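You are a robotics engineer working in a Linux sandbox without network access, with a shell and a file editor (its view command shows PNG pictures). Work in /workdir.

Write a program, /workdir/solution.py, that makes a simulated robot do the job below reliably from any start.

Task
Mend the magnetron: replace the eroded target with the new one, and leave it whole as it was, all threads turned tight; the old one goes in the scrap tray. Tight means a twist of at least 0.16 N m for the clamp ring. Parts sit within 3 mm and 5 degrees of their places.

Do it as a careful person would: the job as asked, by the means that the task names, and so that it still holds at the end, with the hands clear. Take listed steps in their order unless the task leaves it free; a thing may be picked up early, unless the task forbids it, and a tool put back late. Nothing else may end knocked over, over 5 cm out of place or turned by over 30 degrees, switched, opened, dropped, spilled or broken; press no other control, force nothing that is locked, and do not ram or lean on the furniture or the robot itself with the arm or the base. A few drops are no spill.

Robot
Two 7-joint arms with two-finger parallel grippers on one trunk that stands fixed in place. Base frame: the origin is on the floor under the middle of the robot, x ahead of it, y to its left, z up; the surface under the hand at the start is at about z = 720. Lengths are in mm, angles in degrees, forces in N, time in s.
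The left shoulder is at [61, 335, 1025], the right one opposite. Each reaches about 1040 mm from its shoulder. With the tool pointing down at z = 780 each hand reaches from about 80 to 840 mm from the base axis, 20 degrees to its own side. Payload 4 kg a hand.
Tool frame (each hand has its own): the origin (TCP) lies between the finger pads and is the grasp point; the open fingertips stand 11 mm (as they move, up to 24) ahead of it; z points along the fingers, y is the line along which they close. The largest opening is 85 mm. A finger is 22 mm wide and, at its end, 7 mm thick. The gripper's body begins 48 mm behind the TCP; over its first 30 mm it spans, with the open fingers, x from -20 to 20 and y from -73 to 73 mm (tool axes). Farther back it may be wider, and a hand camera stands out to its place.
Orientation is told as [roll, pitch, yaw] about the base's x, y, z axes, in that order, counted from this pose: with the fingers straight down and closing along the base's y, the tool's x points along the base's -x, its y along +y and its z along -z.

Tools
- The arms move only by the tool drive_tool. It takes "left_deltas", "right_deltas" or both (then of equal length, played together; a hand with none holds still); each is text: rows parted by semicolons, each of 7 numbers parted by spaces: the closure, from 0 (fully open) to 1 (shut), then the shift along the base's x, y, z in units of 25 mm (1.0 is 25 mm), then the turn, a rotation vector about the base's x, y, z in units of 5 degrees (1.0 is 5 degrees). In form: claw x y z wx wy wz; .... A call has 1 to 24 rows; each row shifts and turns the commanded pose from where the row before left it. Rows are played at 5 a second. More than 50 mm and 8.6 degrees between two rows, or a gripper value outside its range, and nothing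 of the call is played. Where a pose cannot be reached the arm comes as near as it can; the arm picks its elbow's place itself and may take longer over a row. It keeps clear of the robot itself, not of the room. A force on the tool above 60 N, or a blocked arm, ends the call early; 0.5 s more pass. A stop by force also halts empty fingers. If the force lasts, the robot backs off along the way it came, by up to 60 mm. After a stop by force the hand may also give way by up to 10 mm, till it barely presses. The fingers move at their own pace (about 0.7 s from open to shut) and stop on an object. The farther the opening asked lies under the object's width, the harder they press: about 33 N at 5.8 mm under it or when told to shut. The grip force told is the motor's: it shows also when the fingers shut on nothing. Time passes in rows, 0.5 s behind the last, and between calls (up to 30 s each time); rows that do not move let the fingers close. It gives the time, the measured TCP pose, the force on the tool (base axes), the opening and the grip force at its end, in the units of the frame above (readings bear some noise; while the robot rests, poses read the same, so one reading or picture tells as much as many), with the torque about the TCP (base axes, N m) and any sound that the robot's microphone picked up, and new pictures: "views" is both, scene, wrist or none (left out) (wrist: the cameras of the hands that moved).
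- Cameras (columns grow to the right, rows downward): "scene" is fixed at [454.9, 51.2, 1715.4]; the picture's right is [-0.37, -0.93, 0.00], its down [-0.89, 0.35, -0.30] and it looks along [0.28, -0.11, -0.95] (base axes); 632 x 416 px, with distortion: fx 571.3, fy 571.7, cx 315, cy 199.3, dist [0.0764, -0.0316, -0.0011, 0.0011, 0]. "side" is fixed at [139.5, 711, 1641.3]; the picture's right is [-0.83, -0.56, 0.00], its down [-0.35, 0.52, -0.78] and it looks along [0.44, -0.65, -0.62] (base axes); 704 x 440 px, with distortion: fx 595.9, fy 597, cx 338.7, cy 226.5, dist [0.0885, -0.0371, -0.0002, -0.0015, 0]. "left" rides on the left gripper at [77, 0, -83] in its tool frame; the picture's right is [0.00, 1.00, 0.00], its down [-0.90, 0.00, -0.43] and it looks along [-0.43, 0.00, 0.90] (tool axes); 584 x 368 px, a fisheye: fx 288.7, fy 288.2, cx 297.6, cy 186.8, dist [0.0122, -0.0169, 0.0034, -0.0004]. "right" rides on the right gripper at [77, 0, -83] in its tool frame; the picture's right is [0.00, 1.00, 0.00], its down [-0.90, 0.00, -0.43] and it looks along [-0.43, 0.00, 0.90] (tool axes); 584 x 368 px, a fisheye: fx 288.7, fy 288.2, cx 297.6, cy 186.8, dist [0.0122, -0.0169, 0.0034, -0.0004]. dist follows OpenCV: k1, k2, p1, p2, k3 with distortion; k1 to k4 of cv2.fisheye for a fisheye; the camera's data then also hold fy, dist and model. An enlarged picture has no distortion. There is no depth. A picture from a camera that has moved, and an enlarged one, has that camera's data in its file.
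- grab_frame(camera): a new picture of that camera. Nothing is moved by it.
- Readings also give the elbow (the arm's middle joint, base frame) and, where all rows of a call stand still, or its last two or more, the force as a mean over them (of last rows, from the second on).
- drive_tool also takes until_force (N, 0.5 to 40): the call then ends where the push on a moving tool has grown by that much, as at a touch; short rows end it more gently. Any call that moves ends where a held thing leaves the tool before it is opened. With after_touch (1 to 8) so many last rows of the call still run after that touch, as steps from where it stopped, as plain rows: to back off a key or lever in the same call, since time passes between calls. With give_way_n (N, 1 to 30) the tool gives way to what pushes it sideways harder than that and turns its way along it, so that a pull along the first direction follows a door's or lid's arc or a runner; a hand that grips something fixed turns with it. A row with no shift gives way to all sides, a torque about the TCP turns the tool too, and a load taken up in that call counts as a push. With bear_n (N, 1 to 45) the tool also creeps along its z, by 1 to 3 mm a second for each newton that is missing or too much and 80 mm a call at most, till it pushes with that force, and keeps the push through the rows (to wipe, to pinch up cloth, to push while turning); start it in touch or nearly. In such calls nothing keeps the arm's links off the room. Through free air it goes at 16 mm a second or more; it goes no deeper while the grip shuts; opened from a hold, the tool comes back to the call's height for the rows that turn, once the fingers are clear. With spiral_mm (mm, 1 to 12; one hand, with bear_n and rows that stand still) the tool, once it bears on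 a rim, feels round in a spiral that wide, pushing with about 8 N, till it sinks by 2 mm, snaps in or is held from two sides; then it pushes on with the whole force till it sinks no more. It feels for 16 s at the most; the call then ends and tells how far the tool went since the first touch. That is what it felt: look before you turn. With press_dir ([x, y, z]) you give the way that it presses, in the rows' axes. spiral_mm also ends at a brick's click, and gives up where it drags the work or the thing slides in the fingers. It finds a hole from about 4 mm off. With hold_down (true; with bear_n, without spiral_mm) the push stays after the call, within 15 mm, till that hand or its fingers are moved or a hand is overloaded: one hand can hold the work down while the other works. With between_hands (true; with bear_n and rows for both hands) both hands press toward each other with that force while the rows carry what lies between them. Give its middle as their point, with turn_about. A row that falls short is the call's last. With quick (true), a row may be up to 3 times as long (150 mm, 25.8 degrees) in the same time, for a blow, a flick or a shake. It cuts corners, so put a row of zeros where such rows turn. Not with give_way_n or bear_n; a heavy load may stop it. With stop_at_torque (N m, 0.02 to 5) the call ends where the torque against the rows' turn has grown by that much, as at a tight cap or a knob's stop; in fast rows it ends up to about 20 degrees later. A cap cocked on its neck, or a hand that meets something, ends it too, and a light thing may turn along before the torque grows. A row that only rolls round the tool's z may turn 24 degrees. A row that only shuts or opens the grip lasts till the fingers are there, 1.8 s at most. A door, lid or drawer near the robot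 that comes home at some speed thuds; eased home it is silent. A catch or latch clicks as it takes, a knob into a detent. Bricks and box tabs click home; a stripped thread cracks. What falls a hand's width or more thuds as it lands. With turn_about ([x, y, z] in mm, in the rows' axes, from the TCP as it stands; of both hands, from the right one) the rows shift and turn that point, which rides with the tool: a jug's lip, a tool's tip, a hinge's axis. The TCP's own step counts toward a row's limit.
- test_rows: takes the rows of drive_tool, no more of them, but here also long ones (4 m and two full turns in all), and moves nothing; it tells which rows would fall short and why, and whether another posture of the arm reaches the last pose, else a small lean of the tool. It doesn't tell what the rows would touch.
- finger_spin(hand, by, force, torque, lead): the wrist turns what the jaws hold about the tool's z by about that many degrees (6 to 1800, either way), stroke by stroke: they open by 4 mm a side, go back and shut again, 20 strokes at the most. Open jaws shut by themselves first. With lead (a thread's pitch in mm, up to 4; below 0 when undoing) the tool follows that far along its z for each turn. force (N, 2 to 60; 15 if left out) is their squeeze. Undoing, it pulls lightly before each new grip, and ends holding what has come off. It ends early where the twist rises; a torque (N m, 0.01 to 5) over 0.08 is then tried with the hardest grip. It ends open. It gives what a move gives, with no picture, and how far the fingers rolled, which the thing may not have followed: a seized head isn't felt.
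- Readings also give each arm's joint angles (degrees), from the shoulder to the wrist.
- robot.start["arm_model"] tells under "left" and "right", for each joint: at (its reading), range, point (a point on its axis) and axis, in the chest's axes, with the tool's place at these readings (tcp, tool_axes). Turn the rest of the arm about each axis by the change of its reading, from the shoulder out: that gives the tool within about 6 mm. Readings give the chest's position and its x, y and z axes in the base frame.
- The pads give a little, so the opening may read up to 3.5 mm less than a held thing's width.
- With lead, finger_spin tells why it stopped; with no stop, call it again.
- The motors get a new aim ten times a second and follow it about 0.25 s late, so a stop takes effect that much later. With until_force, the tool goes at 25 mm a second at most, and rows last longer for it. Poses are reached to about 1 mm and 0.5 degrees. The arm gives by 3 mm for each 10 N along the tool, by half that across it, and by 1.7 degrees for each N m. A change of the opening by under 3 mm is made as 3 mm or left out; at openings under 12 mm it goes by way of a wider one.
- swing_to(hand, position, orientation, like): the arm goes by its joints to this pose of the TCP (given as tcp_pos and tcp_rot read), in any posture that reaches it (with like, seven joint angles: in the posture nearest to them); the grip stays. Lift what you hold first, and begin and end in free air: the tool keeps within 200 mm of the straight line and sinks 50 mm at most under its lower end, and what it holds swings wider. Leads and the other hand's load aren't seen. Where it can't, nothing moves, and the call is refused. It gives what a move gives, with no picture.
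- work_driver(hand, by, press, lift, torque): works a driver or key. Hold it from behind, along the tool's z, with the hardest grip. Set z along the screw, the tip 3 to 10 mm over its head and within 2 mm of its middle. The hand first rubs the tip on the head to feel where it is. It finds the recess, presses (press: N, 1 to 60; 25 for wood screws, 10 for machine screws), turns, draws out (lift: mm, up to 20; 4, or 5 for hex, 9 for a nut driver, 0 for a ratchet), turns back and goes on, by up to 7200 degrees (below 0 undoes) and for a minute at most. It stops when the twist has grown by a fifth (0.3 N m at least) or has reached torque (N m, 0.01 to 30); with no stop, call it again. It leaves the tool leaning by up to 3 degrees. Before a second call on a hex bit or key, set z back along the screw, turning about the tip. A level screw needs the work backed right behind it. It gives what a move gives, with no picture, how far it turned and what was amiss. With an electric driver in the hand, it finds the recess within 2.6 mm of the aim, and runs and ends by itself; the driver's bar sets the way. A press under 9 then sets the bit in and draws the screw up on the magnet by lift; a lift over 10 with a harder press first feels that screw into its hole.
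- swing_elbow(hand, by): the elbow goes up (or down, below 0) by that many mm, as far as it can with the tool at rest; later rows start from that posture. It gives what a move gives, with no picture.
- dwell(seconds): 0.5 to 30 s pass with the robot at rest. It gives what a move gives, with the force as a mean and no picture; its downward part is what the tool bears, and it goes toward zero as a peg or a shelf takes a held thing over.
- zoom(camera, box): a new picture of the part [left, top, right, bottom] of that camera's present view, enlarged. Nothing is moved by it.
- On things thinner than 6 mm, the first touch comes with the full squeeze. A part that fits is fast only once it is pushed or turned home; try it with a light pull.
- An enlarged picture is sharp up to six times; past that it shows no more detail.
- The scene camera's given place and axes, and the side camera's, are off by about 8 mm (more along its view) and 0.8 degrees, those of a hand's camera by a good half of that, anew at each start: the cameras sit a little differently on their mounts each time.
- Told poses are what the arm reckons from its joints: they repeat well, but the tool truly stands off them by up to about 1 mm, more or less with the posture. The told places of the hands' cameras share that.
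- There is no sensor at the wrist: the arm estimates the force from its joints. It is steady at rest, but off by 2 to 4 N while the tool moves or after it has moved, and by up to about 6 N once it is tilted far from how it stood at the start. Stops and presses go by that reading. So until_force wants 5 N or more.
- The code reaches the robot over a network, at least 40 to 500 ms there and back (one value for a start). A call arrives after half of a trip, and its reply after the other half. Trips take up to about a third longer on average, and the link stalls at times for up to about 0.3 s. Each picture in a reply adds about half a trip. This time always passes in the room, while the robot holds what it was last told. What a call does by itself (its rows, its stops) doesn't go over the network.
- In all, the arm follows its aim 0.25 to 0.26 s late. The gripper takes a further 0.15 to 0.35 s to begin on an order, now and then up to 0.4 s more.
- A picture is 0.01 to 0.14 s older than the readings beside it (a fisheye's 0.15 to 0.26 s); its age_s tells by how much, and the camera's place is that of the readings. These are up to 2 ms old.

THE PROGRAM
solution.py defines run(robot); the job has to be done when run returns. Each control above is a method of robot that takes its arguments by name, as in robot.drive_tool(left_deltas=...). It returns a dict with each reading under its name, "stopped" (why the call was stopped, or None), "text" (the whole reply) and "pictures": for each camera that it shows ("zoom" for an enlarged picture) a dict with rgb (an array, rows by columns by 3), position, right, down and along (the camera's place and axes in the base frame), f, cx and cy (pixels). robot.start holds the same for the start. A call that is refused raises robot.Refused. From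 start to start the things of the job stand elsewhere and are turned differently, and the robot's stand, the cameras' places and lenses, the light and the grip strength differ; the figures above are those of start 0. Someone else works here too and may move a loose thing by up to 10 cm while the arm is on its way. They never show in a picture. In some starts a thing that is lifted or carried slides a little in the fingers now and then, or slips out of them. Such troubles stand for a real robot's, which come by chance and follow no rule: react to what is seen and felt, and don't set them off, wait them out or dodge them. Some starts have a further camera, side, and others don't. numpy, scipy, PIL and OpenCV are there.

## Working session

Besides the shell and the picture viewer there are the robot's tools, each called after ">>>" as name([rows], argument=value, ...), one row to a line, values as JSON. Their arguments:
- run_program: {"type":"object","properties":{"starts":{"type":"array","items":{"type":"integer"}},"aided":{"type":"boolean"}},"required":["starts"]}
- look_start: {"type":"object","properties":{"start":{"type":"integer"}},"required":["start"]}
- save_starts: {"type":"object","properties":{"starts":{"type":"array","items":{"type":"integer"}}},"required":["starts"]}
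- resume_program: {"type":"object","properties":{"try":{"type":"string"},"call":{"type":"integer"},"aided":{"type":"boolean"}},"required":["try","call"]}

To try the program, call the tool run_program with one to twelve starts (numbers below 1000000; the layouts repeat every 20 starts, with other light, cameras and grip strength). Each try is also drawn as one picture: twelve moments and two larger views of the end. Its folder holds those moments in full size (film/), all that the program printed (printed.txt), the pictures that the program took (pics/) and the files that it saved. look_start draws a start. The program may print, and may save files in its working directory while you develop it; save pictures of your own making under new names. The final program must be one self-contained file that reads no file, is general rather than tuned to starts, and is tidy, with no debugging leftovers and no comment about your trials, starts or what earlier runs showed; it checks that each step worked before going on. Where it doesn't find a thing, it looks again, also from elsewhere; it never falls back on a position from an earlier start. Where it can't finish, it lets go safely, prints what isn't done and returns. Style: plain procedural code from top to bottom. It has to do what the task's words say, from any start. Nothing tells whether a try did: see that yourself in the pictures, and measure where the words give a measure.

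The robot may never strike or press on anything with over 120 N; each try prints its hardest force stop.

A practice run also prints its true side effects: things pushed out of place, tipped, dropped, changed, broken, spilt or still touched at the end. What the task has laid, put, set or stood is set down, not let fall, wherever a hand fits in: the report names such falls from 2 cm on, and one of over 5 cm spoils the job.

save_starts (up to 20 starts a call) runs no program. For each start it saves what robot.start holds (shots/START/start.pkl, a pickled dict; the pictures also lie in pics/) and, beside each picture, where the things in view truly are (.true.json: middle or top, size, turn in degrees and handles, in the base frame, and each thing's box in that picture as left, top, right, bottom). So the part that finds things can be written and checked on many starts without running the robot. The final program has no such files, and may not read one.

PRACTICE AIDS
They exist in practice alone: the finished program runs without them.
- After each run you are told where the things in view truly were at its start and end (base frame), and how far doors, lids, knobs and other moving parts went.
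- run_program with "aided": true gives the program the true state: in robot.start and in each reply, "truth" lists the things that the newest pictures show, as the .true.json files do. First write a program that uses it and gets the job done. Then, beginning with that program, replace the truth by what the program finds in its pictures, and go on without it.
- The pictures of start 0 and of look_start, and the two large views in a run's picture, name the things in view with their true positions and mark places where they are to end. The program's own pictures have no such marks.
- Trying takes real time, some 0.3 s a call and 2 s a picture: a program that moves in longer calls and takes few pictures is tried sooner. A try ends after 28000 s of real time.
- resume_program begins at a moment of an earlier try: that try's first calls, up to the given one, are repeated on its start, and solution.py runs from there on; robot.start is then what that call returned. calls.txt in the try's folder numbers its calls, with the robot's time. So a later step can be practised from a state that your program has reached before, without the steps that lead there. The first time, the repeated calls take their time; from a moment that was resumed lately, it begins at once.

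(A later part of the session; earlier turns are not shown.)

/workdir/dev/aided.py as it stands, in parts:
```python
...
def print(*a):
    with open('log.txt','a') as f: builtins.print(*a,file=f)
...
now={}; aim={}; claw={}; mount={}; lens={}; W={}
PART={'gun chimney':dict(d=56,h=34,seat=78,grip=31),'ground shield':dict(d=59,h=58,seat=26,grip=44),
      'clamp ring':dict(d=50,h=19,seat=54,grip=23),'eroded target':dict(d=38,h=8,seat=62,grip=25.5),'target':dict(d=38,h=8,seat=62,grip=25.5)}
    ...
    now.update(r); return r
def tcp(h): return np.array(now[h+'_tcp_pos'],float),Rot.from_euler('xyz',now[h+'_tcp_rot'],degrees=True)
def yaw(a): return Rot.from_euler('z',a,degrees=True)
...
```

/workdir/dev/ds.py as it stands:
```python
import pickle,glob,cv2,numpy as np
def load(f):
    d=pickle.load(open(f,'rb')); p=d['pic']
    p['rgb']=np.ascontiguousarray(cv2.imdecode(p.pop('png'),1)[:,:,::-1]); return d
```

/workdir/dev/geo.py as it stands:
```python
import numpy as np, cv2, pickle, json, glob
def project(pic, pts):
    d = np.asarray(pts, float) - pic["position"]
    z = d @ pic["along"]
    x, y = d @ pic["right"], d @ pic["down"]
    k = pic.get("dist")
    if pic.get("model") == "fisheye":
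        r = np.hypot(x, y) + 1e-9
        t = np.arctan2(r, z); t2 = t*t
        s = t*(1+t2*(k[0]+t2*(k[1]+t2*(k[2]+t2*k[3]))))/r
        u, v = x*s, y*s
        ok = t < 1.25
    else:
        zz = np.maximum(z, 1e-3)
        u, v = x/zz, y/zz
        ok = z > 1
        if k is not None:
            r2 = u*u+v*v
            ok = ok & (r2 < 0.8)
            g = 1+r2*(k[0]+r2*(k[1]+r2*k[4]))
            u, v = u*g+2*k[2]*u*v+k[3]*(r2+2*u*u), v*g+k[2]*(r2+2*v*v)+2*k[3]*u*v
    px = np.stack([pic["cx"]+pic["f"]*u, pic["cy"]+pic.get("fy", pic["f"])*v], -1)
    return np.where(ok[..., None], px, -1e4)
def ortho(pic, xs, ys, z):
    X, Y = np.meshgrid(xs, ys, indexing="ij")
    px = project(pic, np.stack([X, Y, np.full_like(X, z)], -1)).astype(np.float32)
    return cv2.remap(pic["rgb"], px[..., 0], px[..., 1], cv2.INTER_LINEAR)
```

```bash
cd /workdir; cat > dev/meas.py <<'E'
import sys; sys.path.insert(0,'/workdir/dev')
from ds import *
from geo import project
from scipy.spatial.transform import Rotation as Rot
from scipy.optimize import least_squares
from scipy.ndimage import map_coordinates
DOWN=np.diag([-1.,1.,-1.])
def corrected(d,x):
    p=dict(d['pic']); h=d['hand']
    A=Rot.from_euler('xyz',d['now'][h+'_tcp_rot'],degrees=True).as_matrix()@DOWN
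    p['position']=p['position']+A@x[:3]
    Q=A@Rot.from_rotvec(x[3:6],degrees=True).as_matrix()@A.T
    for k in ('right','down','along'): p[k]=Q@p[k]
    return p
def tensor(rgb,s=1.0):
    g=cv2.GaussianBlur(np.sqrt(rgb.astype(np.float32))*16,(0,0),s)
    gx=cv2.Sobel(g,cv2.CV_32F,1,0)/8; gy=cv2.Sobel(g,cv2.CV_32F,0,1)/8
    return (gx*gx).sum(2),(gx*gy).sum(2),(gy*gy).sum(2)
def field(rgb,s,blur,T=2.):
    a,b,c=tensor(rgb,s); n=a+c+T*T
    f=np.dstack([(a-c)/n,2*b/n])
    return cv2.GaussianBlur(f,(0,0),blur) if blur else f
A=np.radians(np.arange(0,360,5)); U=np.stack([np.cos(A),np.sin(A),0*A],1); Tn=np.stack([-np.sin(A),np.cos(A),0*A],1)
def resp(p,F,P,T):
    u=project(p,P); t=project(p,P+T*.1)-u; t/=np.linalg.norm(t,axis=-1,keepdims=True)+1e-12
    c2=t[...,1]**2-t[...,0]**2; s2=-2*t[...,0]*t[...,1]
    return map_coordinates(F[...,0],[u[...,1],u[...,0]],order=1)*c2+map_coordinates(F[...,1],[u[...,1],u[...,0]],order=1)*s2
def circ(c,r,z): return np.array([c[0],c[1],z])+r*U
def calibrate(D,g):
    from scipy.optimize import minimize
    x=np.zeros(9); x[8]=733
    rings=lambda x:[(28,832),(25,832),(52,x[8])]
    # coarse: each view's shift, then joint
    obs=[]
    for d in D:
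        F=field(d['pic']['rgb'],1.5,2); best=None
        sh=np.stack(np.meshgrid(np.arange(-10,10.1,.5),np.arange(-10,10.1,.5),[0]),-1).reshape(-1,1,3)
        s=sum(resp(d['pic'],F,circ(g,r,z)+sh,Tn).mean(1) for r,z in rings(x)[:2]); k=sh[s.argmax(),0]
        obs.append(project(d['pic'],circ(g,28,832)+k))
    f=lambda y:np.concatenate([(project(corrected(d,np.r_[y[:3],0,0,0]),circ(g[:2]+y[3:5],28,832))-o).ravel() for d,o in zip(D,obs)]+[y[2:3]*3])
    y=least_squares(f,np.zeros(5)).x; x[:3]=y[:3]; x[6:8]=y[3:5]
    return x
def edges_at(p,Tn_,P,T,k):
    u=project(p,P); t=project(p,P+T*.1)-u; t/=np.linalg.norm(t,axis=-1,keepdims=True); n=np.stack([t[:,1],-t[:,0]],1)
    o=np.arange(-k-1,k+1.1,.5); q=u[:,None]+n[:,None]*o[None,:,None]
    a,b,c=[map_coordinates(m,[q[...,1],q[...,0]],order=1) for m in Tn_]
    nx,ny=n[:,:1],n[:,1:]; g=np.sqrt(np.maximum(0,a*nx*nx+2*b*nx*ny+c*ny*ny))
    w=g[:,2:-2]*np.exp(-.5*(o[2:-2]/k)**2); i=w.argmax(1)+2; r=np.arange(len(u))
    l,m,h=g[r,i-1],g[r,i],g[r,i+1]; dd=np.clip(.5*(l-h)/(l-2*m+h-1e-9),-1,1)
    return u+n*(o[i]+.5*dd)[:,None],n,(m>3)&(m>=l)&(m>=h)
def refine(D,g,x,free=False):
    Ts=[tensor(d['pic']['rgb']) for d in D]; x=np.r_[x[:8],28,25,52,733.]
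    rings=lambda x:[(x[8],832),(x[9],832),(x[10],x[11])]
    for k in (7,6,5,4,3,3):
        obs=[]
        for j,d in enumerate(D):
            p=corrected(d,x)
            for i,(r,z) in enumerate(rings(x)):
                P=circ(g[:2]+x[6:8],r,z); q,n,ok=edges_at(p,Ts[j],P,Tn,k*(2 if i==2 and k>4 else 1))
                if i==2:
                    v=p['position']-g; v[2]=0; ok&=U@v/np.linalg.norm(v)>-0.1
                obs.append((j,i,q,n,ok))
        def f(x):
            ps=[corrected(d,x) for d in D]; R=rings(x)
            return np.concatenate([((project(ps[j],circ(g[:2]+x[6:8],*R[i]))-q)*n).sum(1)[ok] for j,i,q,n,ok in obs]+[x[:3]/3,x[3:6]/.3,[(x[8]-28)*30]])
        s=least_squares(f,x,loss='cauchy',f_scale=k/4); x=s.x
    return x,np.median(abs(s.fun))
if __name__=='__main__':
    out={}
    for run in sorted(glob.glob('/workdir/runs/01[01]_*')):
        D=[load(f) for f in sorted(glob.glob(run+'/ds_00[1-4].pkl'))]
        g=np.array([t for t in D[0]['truth'] if t['name']=='gun chimney'][0]['centre'])
        x,e=refine(D,g,calibrate(D,g)); out[run]=(x,g,D[0]['hand'])
        print(run[-8:],D[0]['hand'][0],np.round(x,2),round(e,2))
    pickle.dump(out,open('/workdir/dev/cal.pkl','wb'))
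E
python3 dev/meas.py
```

```text
0_start1 r [-3.2670e+01  4.6490e+01  1.6420e+01 -6.1000e-01  2.7000e-01  4.4030e+01
  1.2000e-01  3.7000e-01  2.8000e+01  2.3870e+01  5.1740e+01  7.4719e+02] 0.28
0_start2 l [ 1.3860e+01 -3.7700e+00  7.0100e+00 -1.3300e+00 -4.5800e+00  1.0000e-02
 -9.3900e+00 -4.1900e+00  2.8000e+01  2.5020e+01  4.5040e+01  7.5647e+02] 0.39
0_start3 r [-1.6530e+01  3.1000e+00 -1.2800e+01 -3.4000e-01  5.6200e+00 -3.0000e-02
  2.8000e-01  4.0000e-02  2.8000e+01  2.5050e+01  5.8930e+01  6.9819e+02] 0.42
1_start0 r [-4.4000e+00  3.0340e+01 -1.0600e+00 -2.6000e-01 -2.5000e-01  2.3890e+01
  4.7000e-01  2.4000e-01  2.8000e+01  2.4860e+01  5.1250e+01  7.3545e+02] 0.34
_start10 l [ 6.1600e+00 -4.3100e+00  2.2000e+00 -9.0000e-02 -2.7000e-01 -2.0000e-02
  5.0000e-02  1.9000e-01  2.8000e+01  2.4840e+01  5.1980e+01  7.3339e+02] 0.33
_start11 r [-2.0900e+00 -3.1400e+00  2.6300e+00 -2.1000e-01  2.3000e-01  1.0000e-02
  1.1000e-01 -5.7000e-01  2.8000e+01  2.4850e+01  5.1580e+01  7.3307e+02] 0.33
_start12 r [-5.2800e+00 -1.9400e+00  9.9000e-01 -4.0000e-01 -1.7000e-01  5.0000e-02
  2.8000e-01 -5.2000e-01  2.8000e+01  2.4830e+01  5.1380e+01  7.3519e+02] 0.37
_start13 l [ 2.8200e+00  5.3000e+00 -4.5000e-01  1.3100e+00 -1.1100e+00 -1.0000e-02
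 -1.6000e-01  1.2000e-01  2.8000e+01  2.5090e+01  4.7840e+01  7.4367e+02] 0.54
_start14 r [ 2.5800e+00 -9.4000e-01 -3.8000e+00  1.1000e-01 -7.0000e-02 -1.0000e-02
  7.0000e-02  0.0000e+00  2.8000e+01  2.4920e+01  5.1960e+01  7.3279e+02] 0.39
1_start4 r [ 3.6000e-01  9.8800e+00 -4.9000e-01  6.1000e-01  1.3000e-01 -2.0000e-02
  2.8000e-01  5.0000e-01  2.8000e+01  2.4760e+01  5.6070e+01  7.2139e+02] 0.58
1_start5 r [-6.6100e+00 -1.8600e+00  3.6100e+00 -1.0000e-01  9.0000e-02  6.0000e-02
  3.5000e-01  2.9000e-01  2.8000e+01  2.4880e+01  5.1750e+01  7.3057e+02] 0.31
1_start6 l [-2.1400e+00  2.2910e+01 -1.3700e+00  1.2000e-01 -7.5000e-01  1.8610e+01
  1.6000e-01  2.9000e-01  2.8000e+01  2.4880e+01  5.1780e+01  7.3282e+02] 0.32
1_start7 l [-3.0400e+00 -2.7200e+00 -1.2700e+00 -5.4000e-01 -1.3000e-01 -5.0000e-02
  3.7000e-01  7.0000e-02  2.8000e+01  2.4880e+01  5.1990e+01  7.3208e+02] 0.38
1_start8 r [-3.6100e+00 -1.5700e+01 -4.6000e-01  2.2000e-01  4.9000e-01 -1.2550e+01
 -1.4000e-01 -7.4000e-01  2.8000e+01  2.4840e+01  5.1590e+01  7.3406e+02] 0.37
1_start9 l [ 6.0900e+00  8.7800e+00  6.7700e+00  2.3000e-01 -1.6500e+00 -0.0000e+00
  2.7000e-01 -1.3000e-01  2.8000e+01  2.4800e+01  5.0150e+01  7.3905e+02] 0.4
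```

```bash
cd /workdir; cat > dev/meas2.py <<'E'
from meas import *
np.set_printoptions(suppress=True,linewidth=150)
def refine2(D,g,x):
    Ts=[tensor(d['pic']['rgb']) for d in D]; x=x[:8].copy()
    R=[(28,832),(24.87,832),(51.8,733)]
    for k in (8,7,6,5,4,3,3):
        obs=[]
        for j,d in enumerate(D):
            p=corrected(d,x)
            for i,(r,z) in enumerate(R):
                q,n,ok=edges_at(p,Ts[j],circ(g[:2]+x[6:8],r,z),Tn,k)
                if i==2:
                    v=p['position']-g; v[2]=0; ok&=U@v/np.linalg.norm(v)>-0.1
                obs.append((j,i,q,n,ok))
        def f(x):
            ps=[corrected(d,x) for d in D]
            return np.concatenate([((project(ps[j],circ(g[:2]+x[6:8],*R[i]))-q)*n).sum(1)[ok] for j,i,q,n,ok in obs])
        for it in range(3):
            w=1/np.sqrt(1+(f(x)/(k/3))**2)/3
            x=least_squares(lambda y:np.r_[f(y)*w,y[:3]/4,y[3:6]/.3],x).x
    return x,np.median(abs(f(x)))
cal={}
for run in sorted(glob.glob('/workdir/runs/01[01]_*')):
    D=[load(f) for f in sorted(glob.glob(run+'/ds_00[1-4].pkl'))]
    g=np.array([t for t in D[0]['truth'] if t['name']=='gun chimney'][0]['centre'])
    x,e=refine2(D,g,calibrate(D,g)); cal[run]=(x,g,D[0]['hand'])
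    print(run[-8:],D[0]['hand'][0],np.round(x,2),round(e,2))
pickle.dump(cal,open('/workdir/dev/cal.pkl','wb'))
E
cat > dev/meas3.py <<'E'
from meas import *
cal=pickle.load(open('/workdir/dev/cal.pkl','rb'))
rs=np.arange(10,55,.25); zs=np.arange(718,836,.25)
def vote(tag,idx,ref,zr):
    M=0; n=0
    for run,(x,g,h) in list(cal.items())[::2]:
        L=[f for f in sorted(glob.glob(run+'/ds_*.pkl')) if pickle.load(open(f,'rb'))['tag']==tag]
        if len(L)<=abs(idx): continue
        d=load(L[idx])
        if d['hand']!=h: continue
        p=corrected(d,x); F=field(p['rgb'],1.,0.,3.)
        c=np.array([t for t in d['truth'] if t['name']==ref[0]][0]['centre'])
        sh=np.stack(np.meshgrid(np.arange(-2,2.1,.1),np.arange(-2,2.1,.1),[0]),-1).reshape(-1,1,3)
        a,b,cc=tensor(p['rgb']); mag=np.sqrt(a+cc); F2=field(p['rgb'],1.,0.,15.)
        s=sum(resp(p,F2,circ(c,r,z)+sh,Tn).mean(1) for r,z in ref[1]); c=c+sh[s.argmax(),0]
        v=p['position']-c; v[2]=0; near=U@v/np.linalg.norm(v)>-0.15
        F=field(p['rgb'],1.,0.,8.)
        m=np.zeros((len(zs),len(rs),2))
        for i,z in enumerate(zs):
            if not zr[0]<=z<=zr[1]: continue
            P=np.array([c[0],c[1],z])+rs[:,None,None]*U
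            e=resp(p,F,P,Tn); m[i,:,0]=e[:,near].mean(1); m[i,:,1]=e.mean(1)
        M=M+m; n+=1
    M/=n
    from scipy.ndimage import maximum_filter
    for k,name in enumerate(('near','full')):
        m=M[...,k]; pk=np.argwhere((m==maximum_filter(m,size=(13,5)))&(m>0.11))
        print(tag,idx,name,n,[(float(rs[j]),float(zs[i]),round(float(m[i,j]),2)) for i,j in sorted(pk,key=lambda a:-m[a[0],a[1]])[:13]])
vote('pick gun chimney',0,('gun chimney',[(28,832),(24.87,832)]),(718,835))
vote('pick ground shield',0,('ground shield',[(29.5,798),(51.8,733)]),(718,808))
vote('ring on',0,('clamp ring',[(25,793),(51.8,733)]),(718,796))
vote('pick eroded target',0,('eroded target',[(19,790),(51.8,733)]),(718,793))
vote('placed gun chimney',0,('gun chimney',[(28,754),(24.87,754)]),(718,757))
vote('placed ground shield',0,('ground shield',[(29.5,772)]),(718,781))
vote('placed clamp ring',0,('clamp ring',[(25,739)]),(718,742))
vote('pick target',0,('target',[(19,752)]),(718,755))
E
cd dev; python3 meas2.py; python3 meas3.py
```

```text
0_start1 r [-0.72  3.4  -4.11 -0.23 -0.   -0.02 -0.03  0.05] 0.34
0_start2 l [  3.55  -0.55   0.35  -0.1    0.25   0.   -10.82  -4.19] 0.63
0_start3 r [ 0.89  3.99 -7.12 -0.06 -0.16 -0.03  0.2   0.07] 0.33
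1_start0 r [ 0.47 -1.93 -1.99 -0.32  0.23  0.03  0.31  0.73] 0.4
_start10 l [ 6.12 -4.2   2.26 -0.08 -0.28  0.03  0.06  0.21] 0.36
_start11 r [-2.14 -2.98  2.4  -0.16  0.29  0.02  0.1  -0.59] 0.34
_start12 r [-5.73 -1.84  0.4  -0.34  0.08  0.02  0.28 -0.52] 0.37
_start13 l [-0.58  2.32 -2.51  0.07  0.29 -0.02 -0.12  0.16] 0.84
_start14 r [ 2.57 -1.08 -3.39  0.06 -0.14  0.    0.09  0.  ] 0.49
1_start4 r [ 1.03  7.75 -0.65 -0.17 -0.02 -0.06  0.16  0.61] 0.68
1_start5 r [-6.45 -1.52  3.75  0.07  0.02  0.02  0.35  0.28] 0.31
1_start6 l [ 0.51 -1.96 -2.11  0.09 -0.38  0.03  0.04  0.22] 0.4
1_start7 l [-2.98 -2.26 -1.13 -0.4  -0.17  0.01  0.37  0.06] 0.44
1_start8 r [-1.5   0.53 -0.54  0.14  0.41 -0.02 -0.17 -0.69] 0.39
1_start9 l [ 2.39  8.05  3.69 -0.01 -0.02 -0.06  0.18 -0.09] 0.46
pick gun chimney 0 near 8 [(25.0, 832.0, 0.91), (52.0, 733.75, 0.81), (29.0, 737.25, 0.5), (29.25, 743.25, 0.48), (30.0, 747.25, 0.48), (28.0, 832.0, 0.45), (29.0, 727.25, 0.39), (19.0, 815.75, 0.39), (20.0, 818.5, 0.38), (20.75, 820.75, 0.38), (17.0, 810.75, 0.37), (29.5, 793.75, 0.36), (20.25, 809.25, 0.33)]
pick gun chimney 0 full 8 [(25.0, 832.0, 0.89), (28.0, 832.0, 0.66), (18.0, 804.5, 0.56), (16.0, 793.0, 0.54), (26.0, 835.0, 0.53), (52.0, 733.5, 0.52), (20.25, 804.5, 0.49), (16.0, 801.75, 0.44), (17.25, 799.5, 0.43), (13.0, 798.75, 0.43), (17.25, 809.75, 0.37), (10.75, 802.75, 0.36), (24.0, 794.0, 0.34)]
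pick ground shield 0 near 7 [(18.0, 804.25, 0.82), (52.0, 734.25, 0.79), (20.25, 804.25, 0.56), (30.25, 748.0, 0.48), (29.75, 741.75, 0.48), (29.5, 744.5, 0.47), (21.5, 798.25, 0.46), (15.25, 797.75, 0.46), (15.5, 792.75, 0.41), (18.5, 800.0, 0.4), (30.25, 733.5, 0.34), (29.75, 797.75, 0.32), (30.0, 795.5, 0.31)]
pick ground shield 0 full 7 [(18.0, 804.5, 0.86), (15.75, 793.5, 0.62), (29.75, 797.75, 0.56), (14.5, 795.75, 0.53), (19.5, 802.25, 0.52), (16.5, 800.5, 0.51), (51.75, 733.0, 0.5), (15.5, 790.0, 0.47), (17.75, 798.5, 0.47), (21.75, 799.0, 0.43), (17.25, 787.25, 0.37), (20.75, 794.0, 0.36), (11.0, 801.25, 0.31)]
ring on 0 near 7 [(16.0, 792.75, 0.81), (52.0, 734.0, 0.73), (30.25, 745.0, 0.56), (29.25, 745.25, 0.54), (26.25, 764.0, 0.51), (25.25, 773.75, 0.51), (25.25, 793.25, 0.4), (25.25, 724.5, 0.38), (25.0, 728.0, 0.36), (27.0, 731.25, 0.36), (23.75, 755.5, 0.35), (25.0, 766.75, 0.35), (30.5, 735.0, 0.34)]
ring on 0 full 7 [(16.0, 793.0, 0.86), (25.25, 793.0, 0.61), (52.0, 732.75, 0.47), (25.75, 775.5, 0.36), (29.25, 787.0, 0.31), (30.25, 744.75, 0.3), (26.25, 764.0, 0.29), (29.25, 745.5, 0.28), (29.75, 748.0, 0.26), (10.75, 781.0, 0.26), (28.5, 771.75, 0.22), (21.25, 782.5, 0.22), (12.25, 784.25, 0.22)]
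pick eroded target 0 near 5 [(21.75, 771.25, 0.85), (22.75, 769.5, 0.82), (20.25, 784.75, 0.66), (21.75, 781.25, 0.64), (26.25, 765.0, 0.63), (51.75, 734.5, 0.62), (29.0, 745.5, 0.59), (15.5, 790.5, 0.59), (21.25, 784.25, 0.59), (30.0, 744.75, 0.58), (20.0, 776.75, 0.58), (19.0, 790.0, 0.56), (24.5, 766.0, 0.54)]
pick eroded target 0 full 5 [(19.0, 790.0, 0.71), (15.5, 790.75, 0.65), (20.25, 788.0, 0.59), (21.75, 771.0, 0.51), (21.75, 781.5, 0.5), (22.75, 767.75, 0.48), (21.75, 785.75, 0.48), (22.75, 769.5, 0.48), (20.0, 784.0, 0.48), (22.75, 784.25, 0.44), (52.0, 733.25, 0.43), (26.25, 765.0, 0.39), (16.75, 793.0, 0.38)]
placed gun chimney 0 near 7 [(25.0, 754.25, 0.84), (28.0, 754.0, 0.5), (25.0, 719.5, 0.25), (26.0, 748.25, 0.22), (21.25, 734.75, 0.18), (18.0, 735.25, 0.13), (21.0, 726.0, 0.13), (30.75, 737.25, 0.13), (21.5, 722.5, 0.12)]
placed gun chimney 0 full 7 [(25.0, 754.0, 0.85), (28.0, 754.0, 0.67), (26.0, 757.0, 0.47), (27.0, 751.0, 0.33), (28.0, 749.75, 0.27), (21.75, 720.25, 0.26), (32.5, 744.0, 0.2), (33.25, 747.0, 0.18), (25.25, 720.5, 0.15), (18.25, 726.25, 0.14), (15.75, 730.25, 0.13), (12.0, 737.0, 0.13), (13.0, 735.25, 0.12)]
placed ground shield 0 near 7 [(18.0, 778.5, 0.83), (21.5, 772.5, 0.61), (29.75, 772.25, 0.57), (20.25, 778.5, 0.51), (13.0, 767.0, 0.25), (16.5, 760.75, 0.24), (18.75, 773.5, 0.24), (10.25, 760.5, 0.21), (10.5, 762.25, 0.2), (12.5, 756.0, 0.15), (10.25, 745.5, 0.13)]
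placed ground shield 0 full 7 [(18.0, 778.75, 0.78), (29.75, 771.75, 0.64), (21.75, 773.25, 0.48), (18.25, 768.5, 0.45), (15.75, 772.75, 0.45), (19.25, 767.0, 0.45), (19.75, 776.25, 0.39), (20.25, 778.75, 0.37), (26.0, 722.0, 0.23), (23.75, 726.25, 0.22), (23.25, 780.25, 0.21), (11.5, 748.75, 0.21), (22.0, 729.5, 0.2)]
placed clamp ring 0 near 6 [(16.0, 738.75, 0.91), (25.25, 739.25, 0.47), (25.25, 720.0, 0.38)]
placed clamp ring 0 full 6 [(16.0, 739.0, 0.84), (25.0, 739.0, 0.64), (13.75, 733.5, 0.36), (20.25, 723.5, 0.29), (29.5, 732.75, 0.28), (21.5, 721.5, 0.28), (22.5, 719.75, 0.28), (23.75, 718.0, 0.28), (25.75, 721.75, 0.25), (26.5, 723.75, 0.25), (18.0, 727.0, 0.24), (11.25, 728.25, 0.17), (11.75, 736.5, 0.17)]
pick target 0 near 3 [(26.25, 724.5, 0.9), (18.75, 751.25, 0.74), (19.25, 745.5, 0.72), (10.75, 723.25, 0.19), (35.5, 755.0, 0.15), (10.0, 718.25, 0.14), (29.25, 718.25, 0.13), (29.75, 720.0, 0.13), (30.25, 721.75, 0.13), (30.75, 723.5, 0.12), (20.75, 743.75, 0.12), (31.75, 727.25, 0.12), (32.25, 729.0, 0.12)]
pick target 0 full 3 [(19.0, 752.0, 0.78), (26.25, 724.5, 0.6), (20.5, 749.5, 0.47), (19.25, 745.5, 0.4), (29.75, 736.5, 0.27), (33.0, 732.0, 0.15), (28.5, 718.0, 0.12), (42.5, 718.5, 0.12), (35.25, 728.75, 0.12)]
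```

```bash
cd /workdir; ls; ls dev; ls runs; cat dev/aided.py
```

```text
dev
pics
runs
shots
solution.py
start0
aided.py
cal.pkl
ds.py
e1.py
e2.py
e3.py
e4.py
e5.py
e6.py
e7.py
geo.py
lib0.py
meas.py
meas2.py
meas3.py
mont.py
002_start0
003_start0
004_start0
005_start0
006_start0
007_start0
008_start0
009_start3
010_start1
010_start2
010_start3
011_start0
011_start10
011_start11
011_start12
011_start13
011_start14
011_start4
011_start5
011_start6
011_start7
011_start8
011_start9
012_start6
import numpy as np, cv2, pickle, builtins, json
from scipy.spatial.transform import Rotation as Rot
def print(*a):
    with open('log.txt','a') as f: builtins.print(*a,file=f)
DOWN=np.diag([-1.,1.,-1.]); TABLE=720.
now={}; aim={}; claw={}; mount={}; lens={}; W={}
PART={'gun chimney':dict(d=56,h=34,seat=78,grip=31),'ground shield':dict(d=59,h=58,seat=26,grip=44),
      'clamp ring':dict(d=50,h=19,seat=54,grip=23),'eroded target':dict(d=38,h=8,seat=62,grip=25.5),'target':dict(d=38,h=8,seat=62,grip=25.5)}
def note(r):
    now.update(r); return r
def tcp(h): return np.array(now[h+'_tcp_pos'],float),Rot.from_euler('xyz',now[h+'_tcp_rot'],degrees=True)
def yaw(a): return Rot.from_euler('z',a,degrees=True)
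def brief(tag,h):
    r=now
    print('%-10s'%tag,h[0],'t',r['time'],'p',r[h+'_tcp_pos'],'r',r[h+'_tcp_rot'],'F',r[h+'_force'],'Tz',r[h+'_wrist_torque'][2],'op',r[h+'_opening'],'j7',r[h+'_joint angles'][6],(r['stopped'] or '')[:90])
def play(robot,h,poses,**kw):
    for i in range(0,len(poses),24):
        rows=[]
        for p,R in poses[i:i+24]:
            d=np.r_[(p-aim[h][0])/25,(R*aim[h][1].inv()).as_rotvec(degrees=True)/5]
            rows.append('%.4f '%claw[h]+' '.join('%.4f'%v for v in d)); aim[h]=(p,R)
        r=note(robot.drive_tool(**{h+'_deltas':';'.join(rows)},**kw))
        if r['stopped']:
            aim[h]=tcp(h); brief('  stop',h); return r['stopped']
def go(robot,h,p,R=None,step=40,op=None,roll=None,**kw):
    p0,R0=aim[h]; p=np.array(p,float); R=R0 if R is None else R
    if op is not None: claw[h]=1-op/85
    a=(R*R0.inv()).as_rotvec(degrees=True)[2] if roll is None else roll
    if roll is None:
        j=now[h+'_joint angles'][6]; s=1 if h=='right' else -1
        if abs(j+s*a)>168 and abs(a)>25: a-=360*np.sign(a)
    w=(R*(yaw(a)*R0).inv()).as_rotvec(degrees=True)
    pure=np.linalg.norm(p-p0)<3 and np.linalg.norm(w)<0.01
    n=int(max(1,np.ceil(np.linalg.norm(p-p0)/step),np.ceil((abs(a)+np.linalg.norm(w))/(15 if pure else 8))))
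    return play(robot,h,[(p0+(p-p0)*t,Rot.from_rotvec(w*t,degrees=True)*yaw(a*t)*R0) for t in np.arange(1,n+1)/n],**kw)
def fingers(robot,h,op):
    claw[h]=1-op/85; return play(robot,h,[aim[h]])
def project(pic, pts):
    d = np.asarray(pts, float) - pic["position"]
    z = d @ pic["along"]; x, y = d @ pic["right"], d @ pic["down"]; k = pic.get("dist")
    if pic.get("model") == "fisheye":
        r = np.hypot(x, y) + 1e-9; t = np.arctan2(r, z); t2 = t*t
        s = t*(1+t2*(k[0]+t2*(k[1]+t2*(k[2]+t2*k[3]))))/r; u, v = x*s, y*s
    else:
        u, v = x/z, y/z
    return np.stack([pic["cx"]+pic["f"]*u, pic["cy"]+pic.get("fy", pic["f"])*v], -1)
def cam_now(h):
    p,R=tcp(h); A=R.as_matrix()@DOWN; c=dict(lens[h])
    c['position']=p+A@mount[h][0]; c['right'],c['down'],c['along']=(A@mount[h][1]).T
    return c
N=[0]
def record(tag,h,pic,r):
    N[0]+=1
    d={k:v for k,v in pic.items() if k!='rgb'}; d['png']=cv2.imencode('.jpg',pic['rgb'][:,:,::-1],[1,97])[1]
    pickle.dump(dict(tag=tag,hand=h,pic=d,truth=r.get('truth'),now={k:v for k,v in now.items() if k.startswith(('left','right','time'))}),open('ds_%03d.pkl'%N[0],'wb'))
    for t in r.get('truth') or []: W[t['name']]=t
def look(robot,h,X,rad,tag):
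    c=cam_now(h); u=project(c,X); s=rad/np.linalg.norm(X-c['position'])*c['f']
    box=[int(max(0,u[0]-s)),int(max(0,u[1]-s)),int(min(584,u[0]+s)),int(min(368,u[1]+s))]
    r=robot.zoom(camera=h,box=box); record(tag,h,r['pictures']['zoom'],r)
def wide(robot,cam,tag):
    r=robot.grab_frame(camera=cam); record(tag,cam,r['pictures'][cam],r)
def tr(n):
    t=W[n]; return '%s %s yaw %s tilt %s'%(n,t['centre'],t['yaw'],t['tilt'])
def foot(n):
    return np.array(W[n]['centre'][:2]+[W[n]['foot_top_z'][0]],float)
def reach(h,p): return np.hypot(p[0]-61,p[1]-(335 if h=='left' else -335))
def up(z): return np.array([0,0,z],float)
def at(p,z): return np.array([p[0],p[1],z],float)
def safe_z(): return 850.
def travel(robot,h,p,step=40):
    z=max(safe_z(),p[2])
    if aim[h][0][2]<z-1: go(robot,h,at(aim[h][0],z),step=25)
    go(robot,h,at(p,z),yaw(0),step=step)
    if z>p[2]: go(robot,h,p,step=25)
def stow(robot,h):
    s=1 if h=='left' else -1
    go(robot,h,at(aim[h][0],max(900,aim[h][0][2])))
    go(robot,h,[380,s*400,1020],yaw(0))
def use(robot,h):
    o='left' if h=='right' else 'right'
    if abs(aim[o][0][1])<395 or aim[o][0][2]<1000: stow(robot,o)
def pick(robot,h,n):
    P=PART[n]; use(robot,h)
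    for k in range(3):
        f=foot(n)
        travel(robot,h,f+up(P['h']+45))
        fingers(robot,h,min(85,P['d']+20))
        look(robot,h,f+up(P['h']/2),P['d']*.5+35,'pick '+n); g=foot(n)
        if np.linalg.norm(g-f)>4:
            print('MOVED',n,f,g); wide(robot,'scene','moved '+n); wide(robot,h,'moved '+n); continue
        if W[n]['tilt']>10: return False
        s=go(robot,h,g+up(P['grip']),step=8,until_force=10)
        fingers(robot,h,0)
        if abs(now[h+'_opening']-P['d'])<3: return True
        brief('missed',h); fingers(robot,h,85); wide(robot,'scene','missed '+n)
    return False
def carry(robot,h,n,to,clear):
    P=PART[n]; z=clear+P['grip']
    s=go(robot,h,at(aim[h][0],z),step=8); ph='lift'
    if not s:
        s=go(robot,h,at(to,z),step=15); ph='carry'
    if not s:
        s=go(robot,h,to+up(P['grip']),step=10); ph='lower'
    if s or now[h+'_opening']<20:
        print('SLIP',n,ph,'height of foot',round(tcp(h)[0][2]-P['grip']-TABLE),'from gun',np.round(tcp(h)[0][:2]-G[0][:2]))
        fingers(robot,h,85); go(robot,h,at(aim[h][0],880)); robot.dwell(seconds=3)
        wide(robot,'scene','slip '+n); wide(robot,h,'slip '+n); print('   ->',tr(n),'rel gun',foot(n)[:2]-G[0][:2])
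        return False
    look(robot,h,tcp(h)[0]-up(P['grip']-P['h']/2),P['d']*.5+22,'held '+n)
    off=foot(n)+up(P['grip'])-tcp(h)[0]
    if np.abs(off).max()>2.4 or W[n]['tilt']>2: print('SLID',n,np.round(off,1),'tilt',W[n]['tilt'])
    return True
def transfer(robot,h,n,to,clear,seat=False,held=False,hover=6):
    P=PART[n]
    for k in range(4):
        if not (held and k==0) and not pick(robot,h,n): return False
        if carry(robot,h,n,to+up(hover),clear): break
    else: return False
    if seat:
        e=(to-foot(n))*[1,1,0]
        if np.abs(e).max()>1.4: go(robot,h,aim[h][0]+e)
    go(robot,h,to+up(P['grip']-4)+(aim[h][0]-to)*[1,1,0],step=2,until_force=6)
    dz=tcp(h)[0][2]-P['grip']-to[2]; print('set',n,'dz %.1f'%dz)
    if seat and dz>1.0:
        play(robot,h,[aim[h]]*2,bear_n=10,spiral_mm=3); print('  spiral dz %.1f'%(tcp(h)[0][2]-P['grip']-to[2]))
    fingers(robot,h,P['d']+16)
    go(robot,h,at(aim[h][0],to[2]+P['h']+45),yaw(0),step=20)
    look(robot,h,to+up(P['h']/2),P['d']*.5+35,'placed '+n); print('placed',tr(n),'want',to)
    return True
def stroke(robot,h,a,**kw):
    p,R=aim[h]; return go(robot,h,p+up(2*a/360),yaw(a)*R,roll=a,**kw)
def room(h,sgn):
    j=now[h+'_joint angles'][6]; s=sgn*(1 if h=='right' else -1); return 160-s*j
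def wind(robot,h,sgn):
    a=-sgn*room(h,-sgn)
    if abs(a)>20: go(robot,h,aim[h][0],yaw(a)*aim[h][1],roll=a)
G=[None]
def run(robot):
    note(robot.start)
    for t in robot.start['truth']: W[t['name']]=t
    for h in ('left','right'):
        aim[h]=tcp(h); claw[h]=0; c=robot.start['pictures'][h]; A=aim[h][1].as_matrix()@DOWN
        mount[h]=(A.T@(c['position']-aim[h][0]),A.T@np.array([c['right'],c['down'],c['along']]).T); lens[h]={k:c[k] for k in ('f','fy','cx','cy','dist','model')}
    g=G[0]=at(W['clamp ring']['centre'],TABLE); tray=np.array(W['scrap']['top'])
    h=min(aim,key=lambda h:max(reach(h,g),0)+(0 if h=='right' else 40))
    use(robot,h); print('hand',h,'gun',g,'tray',tray)
    for a in (0,90,180,270):
        s=1 if h=='left' else -1
        go(robot,h,g+up(165),yaw(s*a),roll=(s*90 if a else None)); look(robot,h,g+up(60),75,'calib')
    go(robot,h,g+up(165),yaw(0),roll=-s*270)
    spots=[]
    C=[g+[r*np.cos(a),r*np.sin(a),0] for r in (140,170,200,230) for a in np.radians(np.arange(120,241,5))]
    for k in range(4):
        ok=[c for c in C if np.linalg.norm(c[:2]-tray[:2])>145 and np.linalg.norm(c[:2]-foot('target')[:2])>100 and all(np.linalg.norm(c-s)>100 for s in spots)]
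        spots.append(ok[0] if ok else g+[-240,0,0])
    print('spots',np.round(spots))
    if not transfer(robot,h,'gun chimney',spots[2],810): return print('FAIL')
    if not transfer(robot,h,'ground shield',spots[1],799): return print('FAIL')
    travel(robot,h,g+up(120)); look(robot,h,g+up(60),60,'ring on')
    go(robot,h,g+up(54+23),op=64,step=10)
    done=0
    while done<1130:
        if done: fingers(robot,h,62)
        wind(robot,h,1); fingers(robot,h,0); a=min(room(h,1),1130-done); stroke(robot,h,a); done+=a; brief('undo',h)
    fingers(robot,h,62); go(robot,h,g+up(60+23),yaw(0)); 
    if abs(now[h+'_joint angles'][6])>165: brief('wrist',h)
    fingers(robot,h,0)
    if not transfer(robot,h,'clamp ring',spots[0],796,held=True): return print('FAIL')
    wide(robot,'scene','tray'); tray=np.array(W['scrap']['top'])
    def cross(n,to,clear,**kw):
        a=min(aim,key=lambda k:max(reach(k,foot(n)),reach(k,to)))
        if max(reach(a,foot(n)),reach(a,to))>712:
            a=min(aim,key=lambda k:reach(k,foot(n)))
            if not transfer(robot,a,n,spots[3],796): return False
            a=min(aim,key=lambda k:reach(k,to))
        return transfer(robot,a,n,to,clear,**kw)
    if not cross('eroded target',tray,790): return print('FAIL')
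    if W['scrap']['top']!=list(tray): print('TRAY MOVED',tray,W['scrap']['top'])
    wide(robot,'scene','new')
    if not cross('target',g+up(62),792,seat=True): return print('FAIL')
    if not transfer(robot,h,'clamp ring',g+up(60.3),800,seat=True,hover=15): return print('FAIL')
    go(robot,h,g+up(60+23),step=10); done=0
    while done<960:
        fingers(robot,h,62); wind(robot,h,-1); fingers(robot,h,0); a=min(room(h,-1),960-done)
        if stroke(robot,h,-a,stop_at_torque=0.5): break
        done+=a; brief('do up',h)
    look(robot,h,g+up(65),50,'screwed'); print(tr('clamp ring'))
    r=note(robot.finger_spin(hand=h,by=500,force=30,lead=2,torque=0.4)); aim[h]=tcp(h); brief('spin',h)
    print([l for l in r['text'].split('\n') if not l.startswith(('left','right','chest'))])
    fingers(robot,h,70); go(robot,h,g+up(120),step=20); go(robot,h,g+up(120),yaw(0)); look(robot,h,g+up(60),60,'tight'); print(tr('clamp ring'))
    if not transfer(robot,h,'ground shield',g+up(26),799,seat=True,hover=53): return print('FAIL')
    if not transfer(robot,h,'gun chimney',g+up(78),810,seat=True,hover=12): return print('FAIL')
    print('DONE',now['time'])
```

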